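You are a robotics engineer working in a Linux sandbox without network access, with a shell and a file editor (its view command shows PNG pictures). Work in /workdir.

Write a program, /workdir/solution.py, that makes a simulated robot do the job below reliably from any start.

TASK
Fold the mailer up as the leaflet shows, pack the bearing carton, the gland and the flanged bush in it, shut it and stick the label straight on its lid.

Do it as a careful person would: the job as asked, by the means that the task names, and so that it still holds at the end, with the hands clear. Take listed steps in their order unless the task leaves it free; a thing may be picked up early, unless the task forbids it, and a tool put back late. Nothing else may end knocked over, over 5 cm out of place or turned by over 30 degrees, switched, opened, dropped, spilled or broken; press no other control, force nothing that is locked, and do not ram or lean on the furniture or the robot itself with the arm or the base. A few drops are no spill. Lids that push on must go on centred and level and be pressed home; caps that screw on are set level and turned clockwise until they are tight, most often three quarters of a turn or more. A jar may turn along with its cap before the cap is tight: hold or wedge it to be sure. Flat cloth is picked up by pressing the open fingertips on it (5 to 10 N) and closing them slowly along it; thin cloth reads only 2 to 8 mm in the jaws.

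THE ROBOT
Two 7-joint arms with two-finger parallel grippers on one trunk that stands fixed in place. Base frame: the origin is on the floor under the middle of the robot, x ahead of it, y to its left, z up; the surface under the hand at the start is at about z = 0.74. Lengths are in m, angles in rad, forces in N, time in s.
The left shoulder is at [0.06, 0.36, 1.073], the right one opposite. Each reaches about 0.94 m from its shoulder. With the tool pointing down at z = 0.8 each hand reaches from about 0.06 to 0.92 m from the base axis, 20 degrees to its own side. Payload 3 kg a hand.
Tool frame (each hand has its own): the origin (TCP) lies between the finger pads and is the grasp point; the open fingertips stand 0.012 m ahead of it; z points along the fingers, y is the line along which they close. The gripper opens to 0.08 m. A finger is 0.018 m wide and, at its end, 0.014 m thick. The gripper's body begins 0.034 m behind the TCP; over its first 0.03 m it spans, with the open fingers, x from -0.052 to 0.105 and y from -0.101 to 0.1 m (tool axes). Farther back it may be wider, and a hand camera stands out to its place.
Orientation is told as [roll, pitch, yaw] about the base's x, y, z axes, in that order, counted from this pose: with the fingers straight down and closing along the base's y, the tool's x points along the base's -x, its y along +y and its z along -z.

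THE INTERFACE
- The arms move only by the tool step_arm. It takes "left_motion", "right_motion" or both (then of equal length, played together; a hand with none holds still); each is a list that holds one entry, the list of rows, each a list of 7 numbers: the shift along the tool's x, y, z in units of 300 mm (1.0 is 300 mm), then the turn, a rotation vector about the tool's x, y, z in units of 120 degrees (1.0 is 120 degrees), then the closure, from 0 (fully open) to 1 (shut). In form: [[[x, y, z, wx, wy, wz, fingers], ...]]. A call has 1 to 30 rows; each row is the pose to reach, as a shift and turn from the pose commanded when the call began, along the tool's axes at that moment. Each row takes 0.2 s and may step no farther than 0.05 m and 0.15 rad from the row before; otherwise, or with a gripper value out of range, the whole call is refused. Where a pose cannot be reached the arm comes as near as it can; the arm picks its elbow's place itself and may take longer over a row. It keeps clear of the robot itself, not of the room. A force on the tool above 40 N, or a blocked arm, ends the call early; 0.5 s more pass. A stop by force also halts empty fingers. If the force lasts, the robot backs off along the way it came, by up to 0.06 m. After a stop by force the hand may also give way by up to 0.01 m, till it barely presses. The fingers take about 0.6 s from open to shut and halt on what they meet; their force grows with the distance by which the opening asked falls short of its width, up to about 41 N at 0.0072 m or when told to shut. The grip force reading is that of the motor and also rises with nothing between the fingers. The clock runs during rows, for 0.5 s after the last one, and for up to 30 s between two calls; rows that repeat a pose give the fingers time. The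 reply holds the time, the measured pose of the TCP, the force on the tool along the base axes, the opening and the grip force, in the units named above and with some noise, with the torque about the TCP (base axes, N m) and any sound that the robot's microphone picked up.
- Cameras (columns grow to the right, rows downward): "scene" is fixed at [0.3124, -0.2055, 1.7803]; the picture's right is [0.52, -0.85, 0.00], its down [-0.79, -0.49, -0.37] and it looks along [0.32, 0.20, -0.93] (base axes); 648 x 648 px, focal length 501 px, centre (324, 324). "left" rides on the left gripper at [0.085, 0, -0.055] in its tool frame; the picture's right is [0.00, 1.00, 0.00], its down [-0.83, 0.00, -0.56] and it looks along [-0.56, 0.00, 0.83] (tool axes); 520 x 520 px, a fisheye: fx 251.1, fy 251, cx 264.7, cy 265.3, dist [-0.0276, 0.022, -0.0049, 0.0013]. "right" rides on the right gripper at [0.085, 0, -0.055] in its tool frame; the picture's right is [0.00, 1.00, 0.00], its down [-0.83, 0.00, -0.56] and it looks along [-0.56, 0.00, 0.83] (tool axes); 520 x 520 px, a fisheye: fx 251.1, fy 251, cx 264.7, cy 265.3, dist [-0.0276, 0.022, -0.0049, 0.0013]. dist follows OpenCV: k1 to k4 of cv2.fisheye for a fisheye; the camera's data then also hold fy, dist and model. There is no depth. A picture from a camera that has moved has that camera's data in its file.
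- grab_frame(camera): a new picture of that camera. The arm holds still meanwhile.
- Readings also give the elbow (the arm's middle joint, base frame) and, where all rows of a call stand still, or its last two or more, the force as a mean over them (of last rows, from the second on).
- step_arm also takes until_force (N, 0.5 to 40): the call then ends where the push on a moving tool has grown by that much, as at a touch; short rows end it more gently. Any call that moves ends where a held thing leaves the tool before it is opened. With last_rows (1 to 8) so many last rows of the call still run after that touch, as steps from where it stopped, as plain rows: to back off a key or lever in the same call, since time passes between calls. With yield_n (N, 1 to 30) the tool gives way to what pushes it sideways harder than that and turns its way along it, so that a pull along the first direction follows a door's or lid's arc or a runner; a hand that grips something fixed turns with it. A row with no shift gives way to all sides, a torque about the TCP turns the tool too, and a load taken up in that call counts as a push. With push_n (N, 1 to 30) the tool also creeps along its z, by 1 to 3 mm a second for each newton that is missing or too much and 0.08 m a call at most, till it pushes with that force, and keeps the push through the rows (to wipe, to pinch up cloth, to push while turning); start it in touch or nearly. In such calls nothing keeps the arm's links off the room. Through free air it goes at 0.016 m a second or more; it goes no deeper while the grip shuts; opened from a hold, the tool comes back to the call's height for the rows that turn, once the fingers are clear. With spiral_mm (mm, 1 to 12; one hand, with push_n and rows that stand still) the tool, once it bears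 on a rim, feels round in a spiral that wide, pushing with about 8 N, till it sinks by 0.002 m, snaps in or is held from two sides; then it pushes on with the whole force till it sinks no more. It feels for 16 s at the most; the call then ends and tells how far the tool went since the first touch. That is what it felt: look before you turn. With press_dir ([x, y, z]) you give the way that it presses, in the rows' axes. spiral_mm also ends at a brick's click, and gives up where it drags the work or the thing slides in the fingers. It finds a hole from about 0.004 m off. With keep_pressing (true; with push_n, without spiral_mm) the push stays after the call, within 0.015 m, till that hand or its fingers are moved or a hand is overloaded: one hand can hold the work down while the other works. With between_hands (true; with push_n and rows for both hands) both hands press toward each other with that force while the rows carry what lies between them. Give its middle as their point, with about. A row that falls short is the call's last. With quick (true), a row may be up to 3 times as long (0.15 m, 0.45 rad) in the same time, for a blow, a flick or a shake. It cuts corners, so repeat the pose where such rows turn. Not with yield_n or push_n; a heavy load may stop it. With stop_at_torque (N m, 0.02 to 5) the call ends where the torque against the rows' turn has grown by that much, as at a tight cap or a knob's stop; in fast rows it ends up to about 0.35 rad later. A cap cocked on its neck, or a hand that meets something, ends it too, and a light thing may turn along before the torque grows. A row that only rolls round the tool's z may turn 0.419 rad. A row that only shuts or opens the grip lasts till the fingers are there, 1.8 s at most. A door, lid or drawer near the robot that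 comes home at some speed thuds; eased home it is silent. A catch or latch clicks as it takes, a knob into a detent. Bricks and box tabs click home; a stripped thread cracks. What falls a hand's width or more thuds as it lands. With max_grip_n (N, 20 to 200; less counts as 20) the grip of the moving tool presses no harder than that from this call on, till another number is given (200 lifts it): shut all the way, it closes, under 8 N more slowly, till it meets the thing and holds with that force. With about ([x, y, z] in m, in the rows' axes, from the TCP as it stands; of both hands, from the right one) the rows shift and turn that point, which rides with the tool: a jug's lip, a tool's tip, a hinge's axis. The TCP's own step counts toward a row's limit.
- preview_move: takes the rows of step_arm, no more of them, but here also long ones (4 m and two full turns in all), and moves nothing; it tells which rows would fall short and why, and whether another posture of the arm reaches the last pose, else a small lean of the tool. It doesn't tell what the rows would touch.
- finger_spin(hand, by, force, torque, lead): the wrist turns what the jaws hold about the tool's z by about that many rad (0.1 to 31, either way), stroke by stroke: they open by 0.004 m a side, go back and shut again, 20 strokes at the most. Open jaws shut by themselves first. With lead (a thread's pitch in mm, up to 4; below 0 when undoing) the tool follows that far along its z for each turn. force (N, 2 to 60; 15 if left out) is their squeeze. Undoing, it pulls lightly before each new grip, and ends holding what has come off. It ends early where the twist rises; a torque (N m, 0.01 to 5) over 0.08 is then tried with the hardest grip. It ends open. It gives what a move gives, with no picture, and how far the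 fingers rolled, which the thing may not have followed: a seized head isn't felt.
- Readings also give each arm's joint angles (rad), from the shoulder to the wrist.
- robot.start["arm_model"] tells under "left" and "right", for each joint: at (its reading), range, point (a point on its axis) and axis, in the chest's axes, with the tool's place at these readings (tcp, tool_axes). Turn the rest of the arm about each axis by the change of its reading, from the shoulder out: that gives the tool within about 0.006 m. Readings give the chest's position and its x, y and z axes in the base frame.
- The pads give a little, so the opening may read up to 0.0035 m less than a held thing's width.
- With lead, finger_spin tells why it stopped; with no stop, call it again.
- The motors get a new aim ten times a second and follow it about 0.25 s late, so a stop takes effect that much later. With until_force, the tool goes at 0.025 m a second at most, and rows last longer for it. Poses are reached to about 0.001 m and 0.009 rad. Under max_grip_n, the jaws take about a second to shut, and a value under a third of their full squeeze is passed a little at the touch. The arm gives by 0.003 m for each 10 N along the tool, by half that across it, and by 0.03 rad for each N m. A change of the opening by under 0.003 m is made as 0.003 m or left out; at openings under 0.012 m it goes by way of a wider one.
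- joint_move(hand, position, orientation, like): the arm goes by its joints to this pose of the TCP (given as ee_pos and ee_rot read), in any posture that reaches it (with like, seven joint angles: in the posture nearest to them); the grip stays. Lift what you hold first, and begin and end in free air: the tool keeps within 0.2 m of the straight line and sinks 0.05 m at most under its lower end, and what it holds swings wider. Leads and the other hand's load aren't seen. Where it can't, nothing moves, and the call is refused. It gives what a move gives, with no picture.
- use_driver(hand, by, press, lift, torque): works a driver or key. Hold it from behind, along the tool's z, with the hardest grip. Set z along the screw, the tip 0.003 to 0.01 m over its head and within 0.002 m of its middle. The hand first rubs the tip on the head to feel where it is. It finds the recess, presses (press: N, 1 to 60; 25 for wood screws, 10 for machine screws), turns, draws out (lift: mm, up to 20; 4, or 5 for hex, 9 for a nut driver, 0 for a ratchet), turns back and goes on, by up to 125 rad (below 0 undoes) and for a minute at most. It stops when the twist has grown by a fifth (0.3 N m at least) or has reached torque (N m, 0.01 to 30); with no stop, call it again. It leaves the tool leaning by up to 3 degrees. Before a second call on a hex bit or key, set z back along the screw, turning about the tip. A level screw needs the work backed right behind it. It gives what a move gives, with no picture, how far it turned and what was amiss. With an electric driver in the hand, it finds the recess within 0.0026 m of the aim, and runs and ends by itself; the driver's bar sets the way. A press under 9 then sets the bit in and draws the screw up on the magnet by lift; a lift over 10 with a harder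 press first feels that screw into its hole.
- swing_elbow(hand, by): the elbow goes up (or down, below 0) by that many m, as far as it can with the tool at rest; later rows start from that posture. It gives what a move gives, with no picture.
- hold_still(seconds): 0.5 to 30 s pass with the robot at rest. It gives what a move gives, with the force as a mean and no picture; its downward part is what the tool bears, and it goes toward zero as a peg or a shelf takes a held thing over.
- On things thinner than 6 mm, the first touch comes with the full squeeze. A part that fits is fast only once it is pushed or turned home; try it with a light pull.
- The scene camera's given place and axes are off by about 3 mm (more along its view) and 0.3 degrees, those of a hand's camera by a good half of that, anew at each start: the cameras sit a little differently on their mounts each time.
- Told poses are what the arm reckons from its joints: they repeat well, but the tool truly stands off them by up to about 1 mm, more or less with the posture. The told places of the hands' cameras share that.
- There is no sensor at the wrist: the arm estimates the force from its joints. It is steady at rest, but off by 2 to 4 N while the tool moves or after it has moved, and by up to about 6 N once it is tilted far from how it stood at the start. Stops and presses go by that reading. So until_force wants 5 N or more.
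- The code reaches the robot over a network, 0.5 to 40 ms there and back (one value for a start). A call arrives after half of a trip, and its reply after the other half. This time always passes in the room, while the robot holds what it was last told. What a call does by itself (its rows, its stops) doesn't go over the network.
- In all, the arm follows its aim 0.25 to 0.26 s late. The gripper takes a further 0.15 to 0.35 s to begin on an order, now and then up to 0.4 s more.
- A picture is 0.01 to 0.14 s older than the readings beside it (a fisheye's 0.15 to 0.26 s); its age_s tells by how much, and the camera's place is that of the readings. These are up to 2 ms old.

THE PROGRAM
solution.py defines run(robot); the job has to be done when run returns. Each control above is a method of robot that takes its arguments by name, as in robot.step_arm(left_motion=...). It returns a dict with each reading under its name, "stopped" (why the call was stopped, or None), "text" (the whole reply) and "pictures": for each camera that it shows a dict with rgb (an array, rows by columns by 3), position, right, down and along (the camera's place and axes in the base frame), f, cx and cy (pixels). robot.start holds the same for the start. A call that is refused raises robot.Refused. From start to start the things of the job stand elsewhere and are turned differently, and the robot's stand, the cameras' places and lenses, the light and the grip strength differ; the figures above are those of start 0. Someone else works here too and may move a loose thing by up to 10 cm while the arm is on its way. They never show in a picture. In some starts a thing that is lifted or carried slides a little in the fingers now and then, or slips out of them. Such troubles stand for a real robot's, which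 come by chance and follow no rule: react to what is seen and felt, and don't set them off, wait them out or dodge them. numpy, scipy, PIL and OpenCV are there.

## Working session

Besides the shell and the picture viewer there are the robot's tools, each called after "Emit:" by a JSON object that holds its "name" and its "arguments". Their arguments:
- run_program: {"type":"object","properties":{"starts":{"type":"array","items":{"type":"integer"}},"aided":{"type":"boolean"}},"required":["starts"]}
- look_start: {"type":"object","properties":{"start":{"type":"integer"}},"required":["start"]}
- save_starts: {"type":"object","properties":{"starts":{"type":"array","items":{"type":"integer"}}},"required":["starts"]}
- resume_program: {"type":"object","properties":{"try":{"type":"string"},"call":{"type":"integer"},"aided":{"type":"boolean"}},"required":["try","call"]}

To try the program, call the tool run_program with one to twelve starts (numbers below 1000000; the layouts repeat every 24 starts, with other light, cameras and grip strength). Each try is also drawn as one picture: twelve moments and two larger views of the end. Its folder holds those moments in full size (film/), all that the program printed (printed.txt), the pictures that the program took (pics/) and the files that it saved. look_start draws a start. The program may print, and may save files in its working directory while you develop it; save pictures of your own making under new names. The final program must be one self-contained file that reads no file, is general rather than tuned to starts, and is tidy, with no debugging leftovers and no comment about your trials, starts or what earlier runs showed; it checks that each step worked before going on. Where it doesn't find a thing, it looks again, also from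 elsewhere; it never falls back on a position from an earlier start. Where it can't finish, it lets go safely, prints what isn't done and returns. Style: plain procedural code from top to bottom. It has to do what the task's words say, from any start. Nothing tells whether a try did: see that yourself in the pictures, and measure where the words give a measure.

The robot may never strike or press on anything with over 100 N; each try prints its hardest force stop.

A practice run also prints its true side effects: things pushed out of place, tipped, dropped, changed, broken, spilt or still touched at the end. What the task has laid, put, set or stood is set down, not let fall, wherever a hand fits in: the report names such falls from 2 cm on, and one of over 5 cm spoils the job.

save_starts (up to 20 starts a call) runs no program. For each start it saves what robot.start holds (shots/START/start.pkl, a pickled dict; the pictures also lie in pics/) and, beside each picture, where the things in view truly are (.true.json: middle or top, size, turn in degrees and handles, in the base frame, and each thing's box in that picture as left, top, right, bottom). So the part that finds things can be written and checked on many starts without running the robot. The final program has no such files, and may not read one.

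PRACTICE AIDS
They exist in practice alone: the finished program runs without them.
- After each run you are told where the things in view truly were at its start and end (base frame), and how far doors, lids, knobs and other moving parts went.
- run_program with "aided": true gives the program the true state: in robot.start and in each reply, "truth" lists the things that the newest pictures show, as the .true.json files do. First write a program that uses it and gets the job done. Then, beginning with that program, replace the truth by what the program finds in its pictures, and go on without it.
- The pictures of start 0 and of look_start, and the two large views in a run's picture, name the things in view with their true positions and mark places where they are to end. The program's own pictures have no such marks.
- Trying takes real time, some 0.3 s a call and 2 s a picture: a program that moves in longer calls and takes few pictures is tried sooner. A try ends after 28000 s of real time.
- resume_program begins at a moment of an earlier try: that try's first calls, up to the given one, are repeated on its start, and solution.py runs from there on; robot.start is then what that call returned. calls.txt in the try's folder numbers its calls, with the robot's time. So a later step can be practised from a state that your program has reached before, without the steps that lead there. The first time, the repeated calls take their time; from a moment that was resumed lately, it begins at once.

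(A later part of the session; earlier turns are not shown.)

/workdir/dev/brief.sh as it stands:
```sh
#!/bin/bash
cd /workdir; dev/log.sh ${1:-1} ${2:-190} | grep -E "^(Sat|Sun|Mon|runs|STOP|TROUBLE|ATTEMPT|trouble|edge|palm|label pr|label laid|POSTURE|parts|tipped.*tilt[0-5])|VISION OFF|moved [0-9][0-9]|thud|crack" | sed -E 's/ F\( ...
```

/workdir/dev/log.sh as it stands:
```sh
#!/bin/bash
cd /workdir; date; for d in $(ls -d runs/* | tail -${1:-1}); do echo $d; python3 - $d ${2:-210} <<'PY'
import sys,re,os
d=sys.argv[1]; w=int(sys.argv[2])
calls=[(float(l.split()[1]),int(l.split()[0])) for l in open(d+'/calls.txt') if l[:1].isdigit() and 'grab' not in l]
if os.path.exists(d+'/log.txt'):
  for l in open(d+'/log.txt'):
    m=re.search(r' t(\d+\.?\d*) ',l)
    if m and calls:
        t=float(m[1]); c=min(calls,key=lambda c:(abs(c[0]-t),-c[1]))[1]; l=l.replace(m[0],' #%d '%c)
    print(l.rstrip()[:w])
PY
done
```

Emit:
{"name": "run_program", "arguments": {"starts": [105,73,74,75,77,78], "aided": true}}

```text
start 105: the program ran to its end; ended at 324 s after 181 calls; force stops 0; side effects: none; picture: runs/139_start105/film.png
truly, at the start (base frame, m): mailer middle [0.34, -0.046, 0.741], turned -76.0 degrees; bearing carton middle [0.287, 0.299, 0.748], turned -15.0 degrees; mailer inside top [0.344, -0.045, 0.743], turned -76.0 degrees; gland middle [0.597, 0.372, 0.748], turned -167.0 degrees; flanged bush middle [0.483, 0.295, 0.749], turned 106.0 degrees; label middle [0.374, -0.368, 0.815], turned -79.0 degrees; mailer right lid wing middle [0.544, -0.109, 0.741], turned to 0.0 degrees (shut 90.0, open 0.0); leaflet middle [0.807, -0.084, 0.873], turned -85.0 degrees; mailer right back ear middle [0.457, -0.141, 0.741], turned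 to 0.0 degrees (shut 90.0, open 0.0); mailer lid middle [0.516, -0.001, 0.741], turned to -0.0 degrees (shut 90.0, open 0.0); mailer tuck flap middle [0.6, 0.02, 0.741], turned to -0.0 degrees (shut 90.0, open 0.0); mailer back wall middle [0.429, -0.023, 0.741], turned to -0.0 degrees (shut 90.0, open 0.0); mailer right wall top middle [0.381, -0.208, 0.741], turned to 0.0 degrees (shut 90.0, open 0.0); mailer right inner wall middle [0.39, -0.242, 0.741], turned to 0.0 degrees (shut 90.0, open 0.0); mailer right outer wall middle [0.372, -0.173, 0.741], turned to -0.0 degrees (shut 90.0, open 0.0); label feeder middle [0.417, -0.36, 0.777], turned -79.0 degrees
truly, at the end (base frame, m): mailer middle [0.444, 0.224, 0.782], turned -95.0 degrees; bearing carton middle [0.363, 0.54, 0.748], turned 30.0 degrees; mailer inside top [0.448, 0.223, 0.78], turned -95.0 degrees; gland middle [0.603, 0.46, 0.748], turned -140.0 degrees; flanged bush middle [0.545, 0.56, 0.749], turned 128.0 degrees; label middle [0.374, -0.368, 0.815], turned -79.0 degrees; mailer left front ear middle [0.445, 0.32, 0.842], turned to 86.6 degrees (shut 90.0, open 0.0); mailer left inner wall middle [0.464, 0.425, 0.783], turned to 1.2 degrees (shut 90.0, open 0.0); mailer left wall top middle [0.46, 0.39, 0.782], turned to 1.2 degrees (shut 90.0, open 0.0); mailer left outer wall middle [0.457, 0.354, 0.782], turned to 0.3 degrees (shut 90.0, open 0.0); label feeder middle [0.417, -0.36, 0.777], turned -79.0 degrees; mailer left back ear middle [0.527, 0.311, 0.769], turned to 89.9 degrees (shut 90.0, open 0.0); mailer front wall middle [0.412, 0.227, 0.852], turned to 67.7 degrees (shut 90.0, open 0.0); mailer left lid wing middle [0.621, 0.319, 0.743], turned to 1.2 degrees (shut 90.0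, open 0.0); mailer back wall middle [0.52, 0.216, 0.742], turned to 42.9 degrees (shut 90.0, open 0.0); mailer right front ear middle [0.427, 0.126, 0.842], turned to 81.4 degrees (shut 90.0, open 0.0)
truly, parts that move: mailer right lid wing turns from 90 (shut) to 0 (open) degrees: 0 at the start, 0 to 1.3 on the way, 1.3 at the end; mailer right back ear turns from 90 (shut) to 0 (open) degrees: 0 at the start, 0 to 172 on the way, 90.6 at the end; mailer lid turns from 90 (shut) to 0 (open) degrees: -0 at the start, -0.7 to -0 on the way, -0.7 at the end; mailer tuck flap turns from 90 (shut) to 0 (open) degrees: -0 at the start, -0 to -0 on the way, -0 at the end; mailer back wall turns from 90 (shut) to 0 (open) degrees: -0 at the start, -0 to 90.5 on the way, 42.9 at the end; mailer right wall top turns from 90 (shut) to 0 (open) degrees: 0 at the start, 0 to 0.6 on the way, 0.6 at the end; mailer right inner wall turns from 90 (shut) to 0 (open) degrees: 0 at the start, 0 to 0.2 on the way, 0.2 at the end; mailer right outer wall turns from 90 (shut) to 0 (open) degrees: -0 at the start, -0 to 7.8 on the way, 0.3 at the end
Backing off, as a move was stopped: out of reach.
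Stopped, as the back wall stuck halfway. Not done: folding the mailer up, packing the parts, shutting the lid, sticking the label on.

start 73: the program ran to its end; ended at 412 s after 234 calls; force stops 1, the hardest at 40 N; side effects: none; picture: runs/139_start73/film.png
truly, at the start (base frame, m): mailer middle [0.58, -0.236, 0.741], turned -8.0 degrees; bearing carton middle [0.45, 0.166, 0.748], turned -34.0 degrees; mailer inside top [0.58, -0.232, 0.743], turned -8.0 degrees; gland middle [0.652, 0.284, 0.748], turned 131.0 degrees; flanged bush middle [0.396, 0.071, 0.749], turned 149.0 degrees; label middle [0.435, -0.415, 0.815], turned -119.0 degrees; label feeder middle [0.473, -0.436, 0.777], turned -119.0 degrees; mailer front wall middle [0.567, -0.326, 0.741], turned to 0.0 degrees (shut 90.0, open 0.0); mailer left front ear middle [0.447, -0.308, 0.741], turned to -0.0 degrees (shut 90.0, open 0.0); mailer tuck flap middle [0.617, 0.029, 0.741], turned to -0.0 degrees (shut 90.0, open 0.0); mailer left outer wall middle [0.45, -0.218, 0.741], turned to -0.0 degrees (shut 90.0, open 0.0); mailer right front ear middle [0.687, -0.342, 0.741], turned to -0.0 degrees (shut 90.0, open 0.0); mailer left wall top middle [0.414, -0.212, 0.741], turned to 0.0 degrees (shut 90.0, open 0.0); mailer left inner wall middle [0.379, -0.208, 0.741], turned to 0.0 degrees (shut 90.0, open 0.0); mailer lid middle [0.605, -0.056, 0.741], turned to -0.0 degrees (shut 90.0, open 0.0); mailer left lid wing middle [0.495, -0.04, 0.741], turned to 0.0 degrees (shut 90.0, open 0.0)
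truly, at the end (base frame, m): mailer middle [0.469, 0.079, 0.776], turned -98.0 degrees; bearing carton middle [0.581, 0.42, 0.748], turned 6.0 degrees; mailer inside top [0.473, 0.078, 0.775], turned -98.0 degrees; gland middle [0.662, 0.321, 0.748], turned 146.0 degrees; flanged bush middle [0.404, 0.441, 0.749], turned -168.0 degrees; label middle [0.435, -0.415, 0.815], turned -119.0 degrees; label feeder middle [0.473, -0.436, 0.777], turned -119.0 degrees; mailer left inner wall middle [0.497, 0.279, 0.777], turned to 1.2 degrees (shut 90.0, open 0.0); mailer left wall top middle [0.491, 0.244, 0.776], turned to 1.1 degrees (shut 90.0, open 0.0); mailer left front ear middle [0.466, 0.176, 0.834], turned to 87.5 degrees (shut 90.0, open 0.0); mailer left outer wall middle [0.486, 0.209, 0.776], turned to 0.2 degrees (shut 90.0, open 0.0); mailer left back ear middle [0.56, 0.163, 0.768], turned to 89.3 degrees (shut 90.0, open 0.0); mailer right inner wall middle [0.443, -0.121, 0.777], turned to 0.2 degrees (shut 90.0, open 0.0); mailer front wall middle [0.428, 0.084, 0.841], turned to 68.8 degrees (shut 90.0, open 0.0); mailer left lid wing middle [0.653, 0.167, 0.742], turned to 1.3 degrees (shut 90.0, open 0.0); mailer right wall top middle [0.447, -0.086, 0.776], turned to 0.5 degrees (shut 90.0, open 0.0)
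truly, parts that move: mailer front wall turns from 90 (shut) to 0 (open) degrees: 0 at the start, -0.1 to 142.5 on the way, 68.8 at the end; mailer left front ear turns from 90 (shut) to 0 (open) degrees: -0 at the start, -2.3 to 171.1 on the way, 87.5 at the end; mailer tuck flap turns from 90 (shut) to 0 (open) degrees: -0 at the start, -0 to -0 on the way, -0 at the end; mailer left outer wall turns from 90 (shut) to 0 (open) degrees: -0 at the start, -0 to 2.4 on the way, 0.2 at the end; mailer right front ear turns from 90 (shut) to 0 (open) degrees: -0 at the start, -15.7 to 169.1 on the way, 83.9 at the end; mailer left wall top turns from 90 (shut) to 0 (open) degrees: 0 at the start, 0 to 2.9 on the way, 1.1 at the end; mailer left inner wall turns from 90 (shut) to 0 (open) degrees: 0 at the start, 0 to 2.4 on the way, 1.2 at the end; mailer lid turns from 90 (shut) to 0 (open) degrees: -0 at the start, -0 to 0.1 on the way, 0.1 at the end
Backing off, as a move was stopped: out of reach.
Backing off, as a move was stopped: out of reach.
Backing off, as a move was stopped: out of reach.
Stopped, as the back wall did not stay up. Not done: folding the mailer up, packing the parts, shutting the lid, sticking the label on.

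start 74: the program ran to its end; ended at 371 s after 213 calls; force stops 0; side effects: none; picture: runs/139_start74/film.png
truly, at the start (base frame, m): mailer middle [0.526, 0.071, 0.741], turned -106.0 degrees; bearing carton middle [0.702, 0.279, 0.748], turned 161.0 degrees; mailer inside top [0.53, 0.07, 0.743], turned -106.0 degrees; gland middle [0.41, 0.23, 0.748], turned 16.0 degrees; flanged bush middle [0.549, 0.328, 0.749], turned 136.0 degrees; label middle [0.701, -0.293, 0.815], turned -100.0 degrees; mailer left inner wall middle [0.583, 0.265, 0.741], turned to 0.0 degrees (shut 90.0, open 0.0); mailer left wall top middle [0.573, 0.231, 0.741], turned to 0.0 degrees (shut 90.0, open 0.0); mailer left front ear middle [0.474, 0.213, 0.741], turned to -0.0 degrees (shut 90.0, open 0.0); mailer left outer wall middle [0.563, 0.197, 0.741], turned to -0.0 degrees (shut 90.0, open 0.0); mailer right lid wing middle [0.669, -0.087, 0.741], turned to 0.0 degrees (shut 90.0, open 0.0); label feeder middle [0.743, -0.301, 0.777], turned -100.0 degrees; mailer right back ear middle [0.578, -0.071, 0.741], turned to 0.0 degrees (shut 90.0, open 0.0); mailer left back ear middle [0.647, 0.162, 0.741], turned to 0.0 degrees (shut 90.0, open 0.0); mailer right wall top middle [0.479, -0.089, 0.741], turned to 0.0 degrees (shut 90.0, open 0.0); mailer right inner wall middle [0.469, -0.123, 0.741], turned to 0.0 degrees (shut 90.0, open 0.0)
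truly, at the end (base frame, m): mailer middle [0.473, 0.081, 0.778], turned -97.0 degrees; bearing carton middle [0.709, 0.32, 0.748], turned 177.0 degrees; mailer inside top [0.477, 0.08, 0.777], turned -97.0 degrees; gland middle [0.549, 0.42, 0.748], turned 37.0 degrees; flanged bush middle [0.63, 0.36, 0.749], turned 135.0 degrees; label middle [0.701, -0.293, 0.815], turned -100.0 degrees; mailer left inner wall middle [0.497, 0.281, 0.78], turned to 1.2 degrees (shut 90.0, open 0.0); mailer left wall top middle [0.492, 0.246, 0.778], turned to 1.1 degrees (shut 90.0, open 0.0); mailer left front ear middle [0.471, 0.178, 0.837], turned to 87.0 degrees (shut 90.0, open 0.0); mailer left outer wall middle [0.488, 0.211, 0.778], turned to 0.2 degrees (shut 90.0, open 0.0); mailer left back ear middle [0.561, 0.166, 0.768], turned to 89.2 degrees (shut 90.0, open 0.0); label feeder middle [0.743, -0.301, 0.777], turned -100.0 degrees; mailer right inner wall middle [0.449, -0.12, 0.779], turned to 0.1 degrees (shut 90.0, open 0.0); mailer front wall middle [0.435, 0.085, 0.845], turned to 68.2 degrees (shut 90.0, open 0.0); mailer left lid wing middle [0.654, 0.171, 0.742], turned to 1.3 degrees (shut 90.0, open 0.0); mailer right wall top middle [0.453, -0.085, 0.778], turned to 0.3 degrees (shut 90.0, open 0.0)
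truly, parts that move: mailer left inner wall turns from 90 (shut) to 0 (open) degrees: 0 at the start, 0 to 2.4 on the way, 1.2 at the end; mailer left wall top turns from 90 (shut) to 0 (open) degrees: 0 at the start, 0 to 3.1 on the way, 1.1 at the end; mailer left front ear turns from 90 (shut) to 0 (open) degrees: -0 at the start, -1.1 to 169.2 on the way, 87 at the end; mailer left outer wall turns from 90 (shut) to 0 (open) degrees: -0 at the start, -0 to 2.4 on the way, 0.2 at the end; mailer right lid wing turns from 90 (shut) to 0 (open) degrees: 0 at the start, 0 to 0.9 on the way, 0.9 at the end; mailer right back ear turns from 90 (shut) to 0 (open) degrees: 0 at the start, 0 to 172 on the way, 89.6 at the end; mailer left back ear turns from 90 (shut) to 0 (open) degrees: 0 at the start, 0 to 172 on the way, 89.2 at the end; mailer right wall top turns from 90 (shut) to 0 (open) degrees: 0 at the start, 0 to 0.4 on the way, 0.3 at the end
Backing off, as a move was stopped: out of reach.
Backing off, as a move was stopped: out of reach.
Backing off, as a move was stopped: out of reach.
Stopped, as the back wall did not stay up. Not done: folding the mailer up, packing the parts, shutting the lid, sticking the label on.

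start 75: the program ran to its end; ended at 378 s after 212 calls; force stops 0; side effects: none; picture: runs/139_start75/film.png
truly, at the start (base frame, m): mailer middle [0.42, -0.025, 0.741], turned -78.0 degrees; bearing carton middle [0.373, 0.286, 0.748], turned 179.0 degrees; mailer inside top [0.424, -0.024, 0.743], turned -78.0 degrees; gland middle [0.671, 0.185, 0.748], turned 23.0 degrees; flanged bush middle [0.461, 0.268, 0.749], turned -13.0 degrees; label middle [0.624, -0.402, 0.815], turned -85.0 degrees; label feeder middle [0.666, -0.399, 0.777], turned -85.0 degrees; mailer right back ear middle [0.534, -0.125, 0.741], turned to 0.0 degrees (shut 90.0, open 0.0); mailer right lid wing middle [0.622, -0.096, 0.741], turned to 0.0 degrees (shut 90.0, open 0.0); mailer right inner wall middle [0.463, -0.223, 0.741], turned to 0.0 degrees (shut 90.0, open 0.0); mailer right wall top middle [0.455, -0.188, 0.741], turned to 0.0 degrees (shut 90.0, open 0.0); mailer right outer wall middle [0.448, -0.153, 0.741], turned to -0.0 degrees (shut 90.0, open 0.0); leaflet middle [0.877, -0.103, 0.873], turned -90.0 degrees; mailer left inner wall middle [0.378, 0.173, 0.741], turned to 0.0 degrees (shut 90.0, open 0.0); mailer left back ear middle [0.483, 0.112, 0.741], turned to 0.0 degrees (shut 90.0, open 0.0); mailer left wall top middle [0.386, 0.138, 0.741], turned to 0.0 degrees (shut 90.0, open 0.0)
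truly, at the end (base frame, m): mailer middle [0.467, 0.087, 0.742], turned -89.0 degrees; bearing carton middle [0.381, 0.5, 0.748], turned -156.0 degrees; mailer inside top [0.471, 0.087, 0.743], turned -89.0 degrees; gland middle [0.661, 0.321, 0.748], turned 26.0 degrees; flanged bush middle [0.543, 0.42, 0.749], turned -6.0 degrees; label middle [0.624, -0.402, 0.815], turned -85.0 degrees; mailer left inner wall middle [0.464, 0.289, 0.743], turned to 1.2 degrees (shut 90.0, open 0.0); label feeder middle [0.666, -0.399, 0.777], turned -85.0 degrees; mailer left wall top middle [0.464, 0.254, 0.742], turned to 1.1 degrees (shut 90.0, open 0.0); mailer left lid wing middle [0.62, 0.201, 0.819], turned to 1.3 degrees (shut 90.0, open 0.0); mailer left outer wall middle [0.465, 0.218, 0.742], turned to 0.2 degrees (shut 90.0, open 0.0); mailer left back ear middle [0.533, 0.183, 0.782], turned to 89.7 degrees (shut 90.0, open 0.0); mailer left front ear middle [0.423, 0.182, 0.779], turned to 87.3 degrees (shut 90.0, open 0.0); mailer right inner wall middle [0.471, -0.115, 0.743], turned to 0.5 degrees (shut 90.0, open 0.0); mailer lid middle [0.622, 0.09, 0.818], turned to -0.2 degrees (shut 90.0, open 0.0); mailer front wall middle [0.399, 0.086, 0.772], turned to 73.4 degrees (shut 90.0, open 0.0)
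truly, parts that move: mailer right back ear turns from 90 (shut) to 0 (open) degrees: 0 at the start, 0 to 172 on the way, 90.5 at the end; mailer right lid wing turns from 90 (shut) to 0 (open) degrees: 0 at the start, 0 to 1.3 on the way, 1.3 at the end; mailer right inner wall turns from 90 (shut) to 0 (open) degrees: 0 at the start, 0 to 0.5 on the way, 0.5 at the end; mailer right wall top turns from 90 (shut) to 0 (open) degrees: 0 at the start, 0 to 0.9 on the way, 0.9 at the end; mailer right outer wall turns from 90 (shut) to 0 (open) degrees: -0 at the start, -0 to 6.8 on the way, 0.2 at the end; mailer left inner wall turns from 90 (shut) to 0 (open) degrees: 0 at the start, 0 to 2.2 on the way, 1.2 at the end; mailer left back ear turns from 90 (shut) to 0 (open) degrees: 0 at the start, 0 to 172 on the way, 89.7 at the end; mailer left wall top turns from 90 (shut) to 0 (open) degrees: 0 at the start, 0 to 2.6 on the way, 1.1 at the end
Backing off, as a move was stopped: out of reach.
Backing off, as a move was stopped: out of reach.
Backing off, as a move was stopped: out of reach.
Stopped, as the back wall did not stay up. Not done: folding the mailer up, packing the parts, shutting the lid, sticking the label on.

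start 77: the program ran to its end; ended at 750 s after 435 calls; force stops 0; side effects: none; picture: runs/139_start77/film.png
truly, at the start (base frame, m): mailer middle [0.602, -0.041, 0.742], turned 98.0 degrees; bearing carton middle [0.725, 0.402, 0.748], turned 92.0 degrees; mailer inside top [0.598, -0.042, 0.743], turned 98.0 degrees; gland middle [0.616, 0.238, 0.748], turned -158.0 degrees; flanged bush middle [0.48, 0.274, 0.749], turned -9.0 degrees; label middle [0.556, -0.374, 0.815], turned -63.0 degrees; mailer left back ear middle [0.53, -0.174, 0.742], turned to 0.0 degrees (shut 90.0, open 0.0); mailer back wall middle [0.511, -0.054, 0.742], turned to -0.0 degrees (shut 90.0, open 0.0); mailer left outer wall middle [0.62, -0.171, 0.742], turned to 0.1 degrees (shut 90.0, open 0.0); mailer left lid wing middle [0.437, -0.177, 0.742], turned to 0.0 degrees (shut 90.0, open 0.0); mailer left wall top middle [0.625, -0.206, 0.742], turned to -0.0 degrees (shut 90.0, open 0.0); mailer lid middle [0.422, -0.067, 0.742], turned to -0.0 degrees (shut 90.0, open 0.0); mailer left inner wall middle [0.63, -0.241, 0.742], turned to -0.0 degrees (shut 90.0, open 0.0); label feeder middle [0.595, -0.355, 0.777], turned -63.0 degrees; mailer left front ear middle [0.708, -0.149, 0.742], turned to 0.0 degrees (shut 90.0, open 0.0); mailer front wall middle [0.692, -0.028, 0.742], turned to 0.0 degrees (shut 90.0, open 0.0)
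truly, at the end (base frame, m): label middle [0.524, 0.095, 0.806], turned -92.0 degrees; label feeder middle [0.595, -0.355, 0.777], turned -63.0 degrees; mailer left wall top middle [0.527, 0.194, 0.807], turned to 89.7 degrees (shut 90.0, open 0.0); mailer left outer wall middle [0.527, 0.198, 0.774], turned to 89.6 degrees (shut 90.0, open 0.0); mailer left inner wall middle [0.527, 0.19, 0.775], turned to 89.6 degrees (shut 90.0, open 0.0); mailer left lid wing middle [0.528, 0.186, 0.78], turned to 90.7 degrees (shut 90.0, open 0.0); mailer lid middle [0.526, 0.099, 0.804], turned to 91.5 degrees (shut 90.0, open 0.0); mailer front wall middle [0.466, 0.1, 0.774], turned to 89.4 degrees (shut 90.0, open 0.0); mailer tuck flap middle [0.47, 0.1, 0.773], turned to 88.1 degrees (shut 90.0, open 0.0); mailer back wall middle [0.584, 0.098, 0.774], turned to 90.8 degrees (shut 90.0, open 0.0)
truly, parts that move: mailer left back ear turns from 90 (shut) to 0 (open) degrees: 0 at the start, 0 to 172 on the way, 89.5 at the end; mailer back wall turns from 90 (shut) to 0 (open) degrees: -0 at the start, -0.1 to 91.9 on the way, 90.8 at the end; mailer left outer wall turns from 90 (shut) to 0 (open) degrees: 0.1 at the start, -0 to 90.4 on the way, 89.6 at the end; mailer left lid wing turns from 90 (shut) to 0 (open) degrees: 0 at the start, 0 to 172 on the way, 90.7 at the end; mailer left wall top turns from 90 (shut) to 0 (open) degrees: -0 at the start, -0 to 89.9 on the way, 89.7 at the end; mailer lid turns from 90 (shut) to 0 (open) degrees: -0 at the start, -2.4 to 91.5 on the way, 91.5 at the end; mailer left inner wall turns from 90 (shut) to 0 (open) degrees: -0 at the start, -0 to 107.1 on the way, 89.6 at the end; mailer left front ear turns from 90 (shut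) to 0 (open) degrees: 0 at the start, -1.6 to 172 on the way, 89.5 at the end
The mailer is folded, packed, shut and labelled.

start 78: the program ran to its end; ended at 428 s after 242 calls; force stops 0; side effects: none; picture: runs/139_start78/film.png
truly, at the start (base frame, m): mailer middle [0.609, -0.037, 0.741], turned -23.0 degrees; bearing carton middle [0.514, 0.452, 0.748], turned -117.0 degrees; mailer inside top [0.611, -0.033, 0.743], turned -23.0 degrees; gland middle [0.642, 0.343, 0.748], turned -142.0 degrees; flanged bush middle [0.501, 0.258, 0.749], turned -94.0 degrees; label middle [0.665, -0.33, 0.815], turned -58.0 degrees; mailer front wall middle [0.574, -0.121, 0.741], turned to 0.0 degrees (shut 90.0, open 0.0); mailer left lid wing middle [0.577, 0.174, 0.741], turned to 0.0 degrees (shut 90.0, open 0.0); mailer left front ear middle [0.462, -0.073, 0.741], turned to -0.0 degrees (shut 90.0, open 0.0); mailer right front ear middle [0.686, -0.167, 0.741], turned to -0.0 degrees (shut 90.0, open 0.0); mailer left outer wall middle [0.488, 0.014, 0.741], turned to -0.0 degrees (shut 90.0, open 0.0); mailer tuck flap middle [0.713, 0.21, 0.741], turned to -0.0 degrees (shut 90.0, open 0.0); mailer left back ear middle [0.532, 0.093, 0.741], turned to 0.0 degrees (shut 90.0, open 0.0); mailer left wall top middle [0.455, 0.028, 0.741], turned to -0.0 degrees (shut 90.0, open 0.0); mailer lid middle [0.68, 0.13, 0.741], turned to -0.0 degrees (shut 90.0, open 0.0); label feeder middle [0.702, -0.307, 0.777], turned -58.0 degrees
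truly, at the end (base frame, m): mailer middle [0.523, 0.113, 0.742], turned -90.0 degrees; bearing carton middle [0.521, 0.54, 0.748], turned -69.0 degrees; mailer inside top [0.527, 0.113, 0.743], turned -90.0 degrees; gland middle [0.66, 0.36, 0.748], turned -150.0 degrees; flanged bush middle [0.602, 0.44, 0.749], turned -86.0 degrees; label middle [0.665, -0.33, 0.815], turned -58.0 degrees; mailer left inner wall middle [0.523, 0.315, 0.743], turned to 1.2 degrees (shut 90.0, open 0.0); mailer left wall top middle [0.523, 0.28, 0.742], turned to 1.1 degrees (shut 90.0, open 0.0); mailer left front ear middle [0.481, 0.209, 0.779], turned to 87.0 degrees (shut 90.0, open 0.0); mailer left outer wall middle [0.523, 0.244, 0.742], turned to 0.2 degrees (shut 90.0, open 0.0); mailer left back ear middle [0.59, 0.208, 0.782], turned to 89.2 degrees (shut 90.0, open 0.0); label feeder middle [0.702, -0.307, 0.777], turned -58.0 degrees; mailer left lid wing middle [0.678, 0.224, 0.819], turned to 1.3 degrees (shut 90.0, open 0.0); mailer front wall middle [0.456, 0.113, 0.773], turned to 74.1 degrees (shut 90.0, open 0.0); mailer back wall middle [0.608, 0.113, 0.762], turned to 38.8 degrees (shut 90.0, open 0.0); mailer lid middle [0.678, 0.113, 0.818], turned to -0.2 degrees (shut 90.0, open 0.0)
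truly, parts that move: mailer front wall turns from 90 (shut) to 0 (open) degrees: 0 at the start, 0 to 143.7 on the way, 74.1 at the end; mailer left lid wing turns from 90 (shut) to 0 (open) degrees: 0 at the start, 0 to 1.4 on the way, 1.3 at the end; mailer left front ear turns from 90 (shut) to 0 (open) degrees: -0 at the start, -5.5 to 169.9 on the way, 87 at the end; mailer right front ear turns from 90 (shut) to 0 (open) degrees: -0 at the start, -18.8 to 170.6 on the way, 87.3 at the end; mailer left outer wall turns from 90 (shut) to 0 (open) degrees: -0 at the start, -0 to 3.8 on the way, 0.2 at the end; mailer tuck flap turns from 90 (shut) to 0 (open) degrees: -0 at the start, -0 to -0 on the way, -0 at the end; mailer left back ear turns from 90 (shut) to 0 (open) degrees: 0 at the start, 0 to 172 on the way, 89.2 at the end; mailer left wall top turns from 90 (shut) to 0 (open) degrees: -0 at the start, -0 to 1.6 on the way, 1.1 at the end
Backing off, as a move was stopped: out of reach.
Backing off, as a move was stopped: out of reach.
Backing off, as a move was stopped: out of reach.
Stopped, as the back wall did not stay up. Not done: folding the mailer up, packing the parts, shutting the lid, sticking the label on.
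```

```bash
cd /workdir && dev/brief.sh 6 170
```

```text
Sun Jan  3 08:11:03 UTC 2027
runs/139_start105
edge 0.204 work [  0.465   0.23  -90.   ] from [ 3.4100e-01 -4.5000e-02 -7.5912e+01]
STOP out of reach ['r as the arm can: row 1 (row 1: the arm would meet the other arm; short by 0.016 m and 0.0 rad)'] [[-2.26, -0.384, 2.608, 2.58, 1.464, 0.113, -1.063],
ATTEMPT raise_back_wall a move was stopped: out of reach
STOP out of reach ['r as the arm can: row 5 (row 5: the arm would meet the other arm; short by 0.013 m and 0.0 rad)'] [[-2.26, -0.384, 2.608, 2.581, 1.464, 0.112, -1.063]
TROUBLE the back wall stuck halfway
trouble #176 L(-179.3 -24.6 232.1) g80.0 R(77.5 -60.8 35.3) g2.9 M(1.7 -1.2 -0.2)
runs/139_start73
edge 0.302 work [  0.48   0.09 -90.  ] from [ 0.579 -0.236 -8.138]
STOP stopped in row 5 (left hand): the held thing left the tool
STOP stopped in row 7 (right hand): limit at 40 N (the reading [] [[-0.278, 0.597, 0.552, 2.354, -0.888, 0.401, -0.522], [0.728, 0.349, -
STOP out of reach ['r as the arm can: row 29 (row 29: the arm would meet the other arm; short by 0.004 m and 0.07 rad)'] [[-1.932, -0.522, 2.552, 2.468, 1.119, 0.183, -0.
ATTEMPT raise_back_wall a move was stopped: out of reach
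STOP out of reach ['r as the arm can: row 19 (row 19: the arm would meet the other arm; short by 0.004 m and 0.087 rad)'] [[-1.927, -0.52, 2.543, 2.471, 1.086, 0.195, -0.
ATTEMPT raise_back_wall a move was stopped: out of reach
STOP out of reach ['r as the arm can: row 18 (row 18: the arm would meet the other arm; short by 0.004 m and 0.07 rad)'] [[-1.939, -0.518, 2.56, 2.47, 1.126, 0.176, -0.40
ATTEMPT raise_back_wall a move was stopped: out of reach
TROUBLE the back wall did not stay up
trouble #229 L(-179.9 -26.8 231.9) g80.0 R(76.4 -61.0 35.5) g2.9 M(0.5 -1.2 -0.1)
runs/139_start74
edge 0.350 work [  0.48   0.09 -90.  ] from [ 5.25000e-01  7.20000e-02 -1.06406e+02]
STOP out of reach ['r as the arm can: row 29 (row 29: the arm would meet the other arm; short by 0.004 m and 0.07 rad)'] [[-1.927, -0.524, 2.555, 2.47, 1.166, 0.169, -0.4
ATTEMPT raise_back_wall a move was stopped: out of reach
STOP out of reach ['r as the arm can: row 19 (row 19: the arm would meet the other arm; short by 0.004 m and 0.07 rad)'] [[-1.939, -0.518, 2.567, 2.475, 1.143, 0.162, -0.
ATTEMPT raise_back_wall a move was stopped: out of reach
STOP out of reach ['r as the arm can: row 18 (row 18: the arm would meet the other arm; short by 0.004 m and 0.07 rad)'] [[-1.937, -0.517, 2.56, 2.477, 1.122, 0.178, -0.4
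ATTEMPT raise_back_wall a move was stopped: out of reach
TROUBLE the back wall did not stay up
trouble #208 L(-180.4 -24.3 232.3) g80.0 R(76.3 -58.1 36.0) g2.8 M(1.7 1.1 0.1)
runs/139_start75
edge 0.302 work [  0.465   0.09  -90.   ] from [ 4.2000e-01 -2.6000e-02 -7.7843e+01]
v13 lr #62 fit 0 err(1.3 -0.1 0.2) moved 11.2
STOP out of reach ['r as the arm can: row 29 (row 29: the arm would meet the other arm; short by 0.004 m and 0.07 rad)'] [[-1.99, -0.476, 2.63, 2.519, 1.105, 0.105, -0.37
ATTEMPT raise_back_wall a move was stopped: out of reach
STOP out of reach ['r as the arm can: row 18 (row 18: the arm would meet the other arm; short by 0.003 m and 0.052 rad)'] [[-1.955, -0.487, 2.595, 2.513, 1.14, 0.134, -0.
ATTEMPT raise_back_wall a move was stopped: out of reach
STOP out of reach ['r as the arm can: row 16 (row 16: the arm would meet the other arm; short by 0.003 m and 0.052 rad)'] [[-1.953, -0.485, 2.595, 2.519, 1.131, 0.131, -0
ATTEMPT raise_back_wall a move was stopped: out of reach
TROUBLE the back wall did not stay up
trouble #207 L(-180.8 -24.3 232.6) g80.0 R(76.1 -59.4 36.2) g2.8 M(0.1 -0.1 -0.2)
runs/139_start77
edge 0.402 work [  0.52   0.1  -90.  ] from [ 6.0300e-01 -4.2000e-02  9.8039e+01]
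palm [89.6 89.9 89.5 tabX 90.9 z 0.6] fw 87.3 bw 89.4 #229
palm [89.6 88.8 90.6 tabX 90.9 z 0.7] fw 88.5 bw 90.0 #270
STOP stopped in row 5 (left hand): the held thing left the tool
v45 r #401 fit 1 err(3.2 -1.4 -0.4) moved 1.0 lw=95/91 rw=95/103 VISION OFF
label laid #408 g44.4 ([3.3, -1.7, 67.0], -0.9, 2, [0.805, 0.808]) 91.1
label pressed #432 g79.7 ([4.1, -1.8, 66.0], -1.1, 2, [0.804, 0.808]) 91.5
parts [('b', 2, -8, 11, 0), ('g', -48, -32, 11, 0)]
runs/139_start78
edge 0.402 work [  0.52   0.12 -90.  ] from [  0.609  -0.036 -22.87 ]
v15 lr #80 fit 451/457 err(-71.8 -86.9 10.2) moved 131.8  VISION OFF
v16 lr #80 fit 25/1 err(-1.0 0.1 -0.0) moved 131.8
edge 0.402 work [  0.52   0.12 -90.  ] from [ 5.78000e-01  2.00000e-02 -1.02841e+02]
STOP out of reach ['r as the arm can: row 29 (row 29: the arm would meet the other arm; short by 0.004 m and 0.087 rad)'] [[-1.974, -0.597, 2.466, 2.377, 1.154, 0.278, -0
ATTEMPT raise_back_wall a move was stopped: out of reach
STOP out of reach ['r as the arm can: row 19 (row 19: the arm would meet the other arm; short by 0.004 m and 0.087 rad)'] [[-2.009, -0.581, 2.499, 2.382, 1.115, 0.258, -0
ATTEMPT raise_back_wall a move was stopped: out of reach
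STOP out of reach ['r as the arm can: row 18 (row 18: the arm would meet the other arm; short by 0.004 m and 0.087 rad)'] [[-2.009, -0.581, 2.499, 2.382, 1.115, 0.264, -0
ATTEMPT raise_back_wall a move was stopped: out of reach
TROUBLE the back wall did not stay up
trouble #237 L(-179.7 -24.3 231.9) g79.8 R(77.5 -60.0 35.8) g3.0 M(1.8 -0.2 0.0)
```

```bash
cd /workdir && mkdir -p bak/c16 && cp -r src bak/c16/ && wc -l src/*.py && grep -n "POSTURE\|reset_posture\|go_by_joints" src/*.py
```

```text
  258 src/a_motion.py
  420 src/a_see.py
  266 src/b_carry.py
  326 src/c_fold.py
  143 src/d_lid.py
  126 src/dbg.py
  139 src/e_label.py
    1 src/t1.py
   21 src/t2.py
   13 src/t3.py
   22 src/t4.py
    9 src/t5.py
   18 src/t6.py
   10 src/t7.py
   10 src/t8.py
    7 src/t9.py
 1789 total
src/a_motion.py:17:POSTURE = {'left': [-1.1, 0.8, 1.05, 1.9, -0.75, 1.1, 0.0], 'right': [-0.25, 0.2, 0.0, 2.0, 0.0, 1.0, -0.25]}     # joint angles: elbow out, elbow up
src/a_motion.py:222:def go_by_joints(hand, goal):
src/a_motion.py:224:    note(S['robot'].joint_move(hand=hand, position=goal[0].tolist(), like=POSTURE[hand],
src/a_motion.py:236:            play({hand: [raised(S['aim'][hand], 100)]}); log('POSTURE', hand)
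src/a_motion.py:237:            go_by_joints(hand, raised(goal, max(0, 280 - 1000 * (goal[0][2] - TABLE))))
src/a_see.py:319:def reset_posture(hand):
src/a_see.py:323:    go_by_joints(hand, aside)
src/a_see.py:337:            reset_posture(hand)
src/c_fold.py:277:    reset_posture('left')
src/c_fold.py:308:    reset_posture(hand)
src/c_fold.py:311:    reset_posture(OTHER[hand])
src/d_lid.py:121:        reset_posture(hand)
```

```bash
cd /workdir && cat src/a_motion.py
```

```text
import re
from itertools import product

import numpy as np
import cv2
from scipy.spatial.transform import Rotation as Rot

HANDS = ('left', 'right')
SIDE = {'left': -1, 'right': 1}
OTHER = {'left': 'right', 'right': 'left'}
TABLE = 0.74
UP = np.array([0.0, 0.0, 1.0])
DOWN_POSE = np.diag([-1.0, 1.0, -1.0])
TIP = 12.0          # mm from the TCP to the fingertips
HALF_FINGER = 8.8   # mm, half a finger's width
THICK_FINGER = 14.0
POSTURE = {'left': [-1.1, 0.8, 1.05, 1.9, -0.75, 1.1, 0.0], 'right': [-0.25, 0.2, 0.0, 2.0, 0.0, 1.0, -0.25]}     # joint angles: elbow out, elbow up
S = {}


class Trouble(Exception):
    """A step that did not work."""


def check(condition, trouble):
    if not condition:
        raise Trouble(trouble)


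# ---------------------------------------------------------------- geometry

def sin(a):
    return np.sin(np.radians(a))


def cos(a):
    return np.cos(np.radians(a))


def wrap(a, period=360.0):
    return (a + period / 2) % period - period / 2


def turn(axis, degrees):
    return Rot.from_rotvec(np.asarray(axis, float) * np.radians(degrees)).as_matrix()


def heading(a):
    return np.array([cos(a), sin(a), 0.0])


def place(frame, point):
    """Base position of a point (mm) of a frame (x, y, yaw) that lies on the table."""
    return np.array([frame[0], frame[1], TABLE]) + np.asarray(point, float) @ turn(UP, frame[2]).T / 1000


def local(frame, position):
    return (np.asarray(position, float) - [frame[0], frame[1], TABLE]) @ turn(UP, frame[2]) * 1000


def tip_pose(frame, point, camera, out=0.0, lean=0.0, back=0.0, gap=0.0, depth=0.0):
    """A waypoint with the fingertips at a point of the frame, or `depth` mm beyond it.

    The hand's camera is on the side of the heading `camera`. The hand leans toward the heading `out`,
    and its axis lies `back` mm that way from the point.
    """
    way = heading(frame[2] + out)
    tilt = turn(np.cross(UP, way), lean)
    rotation = tilt @ turn(UP, frame[2] + camera + 180) @ DOWN_POSE
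    return place(frame, point) + tilt @ (UP * (TIP - depth) + way * back) / 1000, rotation, gap


# ---------------------------------------------------------------- moving

def note(reply):
    S['clicks'] += sum(line.count('click') for line in reply['text'].split('\n') if line.startswith('heard'))
    S['last'] = {**S['last'], **{k: v for k, v in reply.items() if k != 'pictures'}}
    return reply


def clicks():
    """How many clicks were heard since this was last asked."""
    count, S['clicks'] = S['clicks'], 0
    return count


def measured(hand):
    last = S['last']
    return np.array(last[hand + '_ee_pos']), Rot.from_euler('xyz', last[hand + '_ee_rot']).as_matrix() @ DOWN_POSE


def opening(hand):
    return S['last'][hand + '_finger_gap'] * 1000


def adopt(hand):
    S['aim'][hand] = (*measured(hand), S['aim'][hand][2])
    S['unsure'].add(hand)


def begin(robot):
    S.update(robot=robot, last=dict(robot.start), aim={}, unsure=set(), clicks=0)
    for hand in HANDS:
        S['aim'][hand] = (*measured(hand), min(80.0, opening(hand)))


def rows_of(paths, step, swing):
    """Cuts the hands' waypoints (position, rotation, gap; None keeps a part) into rows of equal number."""
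    now = {hand: S['aim'][hand] for hand in paths}
    rows = {hand: [] for hand in paths}
    for waypoints in zip(*paths.values()):
        goal = {hand: tuple(old if new is None else new for old, new in zip(now[hand], waypoint))
                for hand, waypoint in zip(paths, waypoints)}
        spin = {hand: Rot.from_matrix(now[hand][1].T @ goal[hand][1]).as_rotvec() for hand in paths}
        count = max(max(np.linalg.norm(goal[hand][0] - now[hand][0]) * 1000 / step,
                        np.degrees(np.linalg.norm(spin[hand])) / swing) for hand in paths)
        count = max(1, int(np.ceil(count - 1e-6)))
        for hand in paths:
            (p0, r0, g0), (p1, _, g1) = now[hand], goal[hand]
            for t in np.arange(1, count + 1) / count:
                rows[hand].append((p0 + t * (p1 - p0), r0 @ Rot.from_rotvec(spin[hand] * t).as_matrix(), g0 + t * (g1 - g0)))
        now = goal
    return rows


def encode(origin, rows):
    p0, r0 = origin[:2]
    return [[[*map(float, r0.T @ (p - p0) / 0.3), *map(float, Rot.from_matrix(r0.T @ r).as_rotvec() / np.radians(120)),
              float(np.clip(1 - gap / 80, 0, 1))] for p, r, gap in rows]]


def holds_card(hand):
    return S['aim'][hand][2] == 0 and 1.5 < opening(hand) < 6


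def play(paths, step=45.0, swing=8.0, again=2, **options):
    """Moves the hands through their waypoints, at most `step` mm and `swing` degrees a row. Returns why it stopped, or None.

    It carries on where the fingers have only come off something, or a hand that pinches the card felt a jolt.
    """
    rows = rows_of(paths, step, swing)
    resting = {hand: [S['aim'][hand]] for hand in HANDS if hand not in paths}
    done, total = 0, len(rows[next(iter(paths))])
    while done < total:
        end = done + 1
        while end < min(total, done + 30) and all(
                np.abs(np.array(encode(S['aim'][hand], rows[hand][end:end + 1]))[0, 0, :6]).max() < 0.98 for hand in paths):
            end += 1
        motions = {hand + '_motion': encode(S['aim'][hand], rows[hand][done:end]) for hand in paths}
        reply = note(S['robot'].step_arm(**motions, **options))
        for hand in paths:
            S['aim'][hand] = rows[hand][end - 1]
        stop = reply['stopped'] or ('out of reach' if 'out of reach' in reply['text'] else None)
        if stop:
            report(stop, reply, options)
            for hand in HANDS if reply['stopped'] else paths:
                adopt(hand)
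            where = re.search(r'row (\d+) \((left|right)', stop)
            if not (again and where and ('left the tool' in stop or 'its limit' in stop and 1.5 < opening(where[2]) < 9)):
                return stop
            if resting and 'its limit' in stop:
                play(resting, 3, 2, 0)
            return play({hand: rows[hand][done + int(where[1]) - 1:] for hand in paths}, step, swing, again - 1, **options)
        done = end
    return None


def move_both(paths, **options):
    stop = play(paths, **options)
    if stop:
        raise Trouble('a move was stopped: %s' % stop)


def move(hand, *waypoints, **options):
    move_both({hand: waypoints}, **options)


def grip(hand, gap, rows=2, **options):
    move(hand, *[(None, None, gap)] * rows, **options)


def let_go(hand, gap):
    grip(hand, gap, 4)


def yaw_of(hand, position, rotation):
    """The hand's yaw (degrees), counted within what its last joint allows at that position."""
    tilt = np.cross(-rotation[:, 2], UP)
    size = np.linalg.norm(tilt)
    upright = turn(tilt / size, np.degrees(np.arctan2(size, -rotation[2, 2]))) @ rotation if size > 1e-6 else rotation
    middle = yaw_middle(hand, position)
    return middle + wrap(np.degrees(np.arctan2(-upright[1, 0], -upright[0, 0])) - middle)


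def from_shoulder(hand, position):
    """Level distance (m) and heading of a position from the hand's shoulder."""
    dx, dy = position[0] - 0.06, position[1] + 0.36 * SIDE[hand]
    return np.hypot(dx, dy), np.degrees(np.arctan2(dy, dx))


def yaw_middle(hand, position):
    return from_shoulder(hand, position)[1] + 45 * SIDE[hand]


def route(hand, goal, height):
    """Waypoints to a goal through free air: up to a height (mm, of the TCP), across, and down."""
    p0, r0, g0 = S['aim'][hand]
    p1, r1, g1 = goal
    z = TABLE + height / 1000
    y0, y1 = yaw_of(hand, p0, r0), yaw_of(hand, p1, r1)
    lean0, lean1 = (Rot.from_matrix(r @ (turn(UP, y) @ DOWN_POSE).T).as_rotvec() for r, y in ((r0, y0), (r1, y1)))
    a, b = (np.array([p[0], p[1], max(p[2], z)]) for p in (p0, p1))
    nearest = min(0.34, from_shoulder(hand, a)[0], from_shoulder(hand, b)[0])
    across = []
    for t in (1 / 3, 2 / 3, 1):
        reach, azimuth = from_shoulder(hand, a + t * (b - a))
        across.append((a + t * (b - a) + heading(azimuth) * max(0, nearest - reach),
                       Rot.from_rotvec(lean0 + t * (lean1 - lean0)).as_matrix() @ turn(UP, y0 + t * (y1 - y0)) @ DOWN_POSE, g1))
    return [(a, r0, g0)] + across + [goal]


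def go_by_joints(hand, goal):
    """Goes to a pose high over the table in a posture that keeps the elbow and the wrist away from the other arm."""
    note(S['robot'].joint_move(hand=hand, position=goal[0].tolist(), like=POSTURE[hand],
                               orientation=Rot.from_matrix(goal[1] @ DOWN_POSE).as_euler('xyz').tolist()))
    adopt(hand)
    move(hand, goal)


def travel_both(goals, height=130):
    """Goes to poses in free air. After a stop, that is where the hand's aim is read anew."""
    stop = play({hand: route(hand, goal, height) for hand, goal in goals.items()})
    check(stop in (None, 'out of reach'), 'a move was stopped: %s' % stop)
    for hand, goal in goals.items():
        if stop and play({hand: route(hand, goal, height)}):
            play({hand: [raised(S['aim'][hand], 100)]}); log('POSTURE', hand)
            go_by_joints(hand, raised(goal, max(0, 280 - 1000 * (goal[0][2] - TABLE))))
            move(hand, goal)
    for hand in S['unsure'] & set(goals):
        adopt(hand)
        move(hand, goals[hand])
        S['unsure'].discard(hand)


def travel(hand, goal, height=130):
    travel_both({hand: goal}, height)


def raised(waypoint, mm):
    return waypoint[0] + UP * mm / 1000, waypoint[1], waypoint[2]


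def back_off(hand):
    """Opens the fingers a little, and draws the hand back along them and up."""
    adopt(hand)
    position, rotation, _ = S['aim'][hand]
    clear = position - 0.04 * rotation[:, 2]
    play({hand: [(None, None, min(80, opening(hand) + 14))] * 4 + [(clear, None, None), (clear + 0.06 * UP, None, None)]}, step=15)
```

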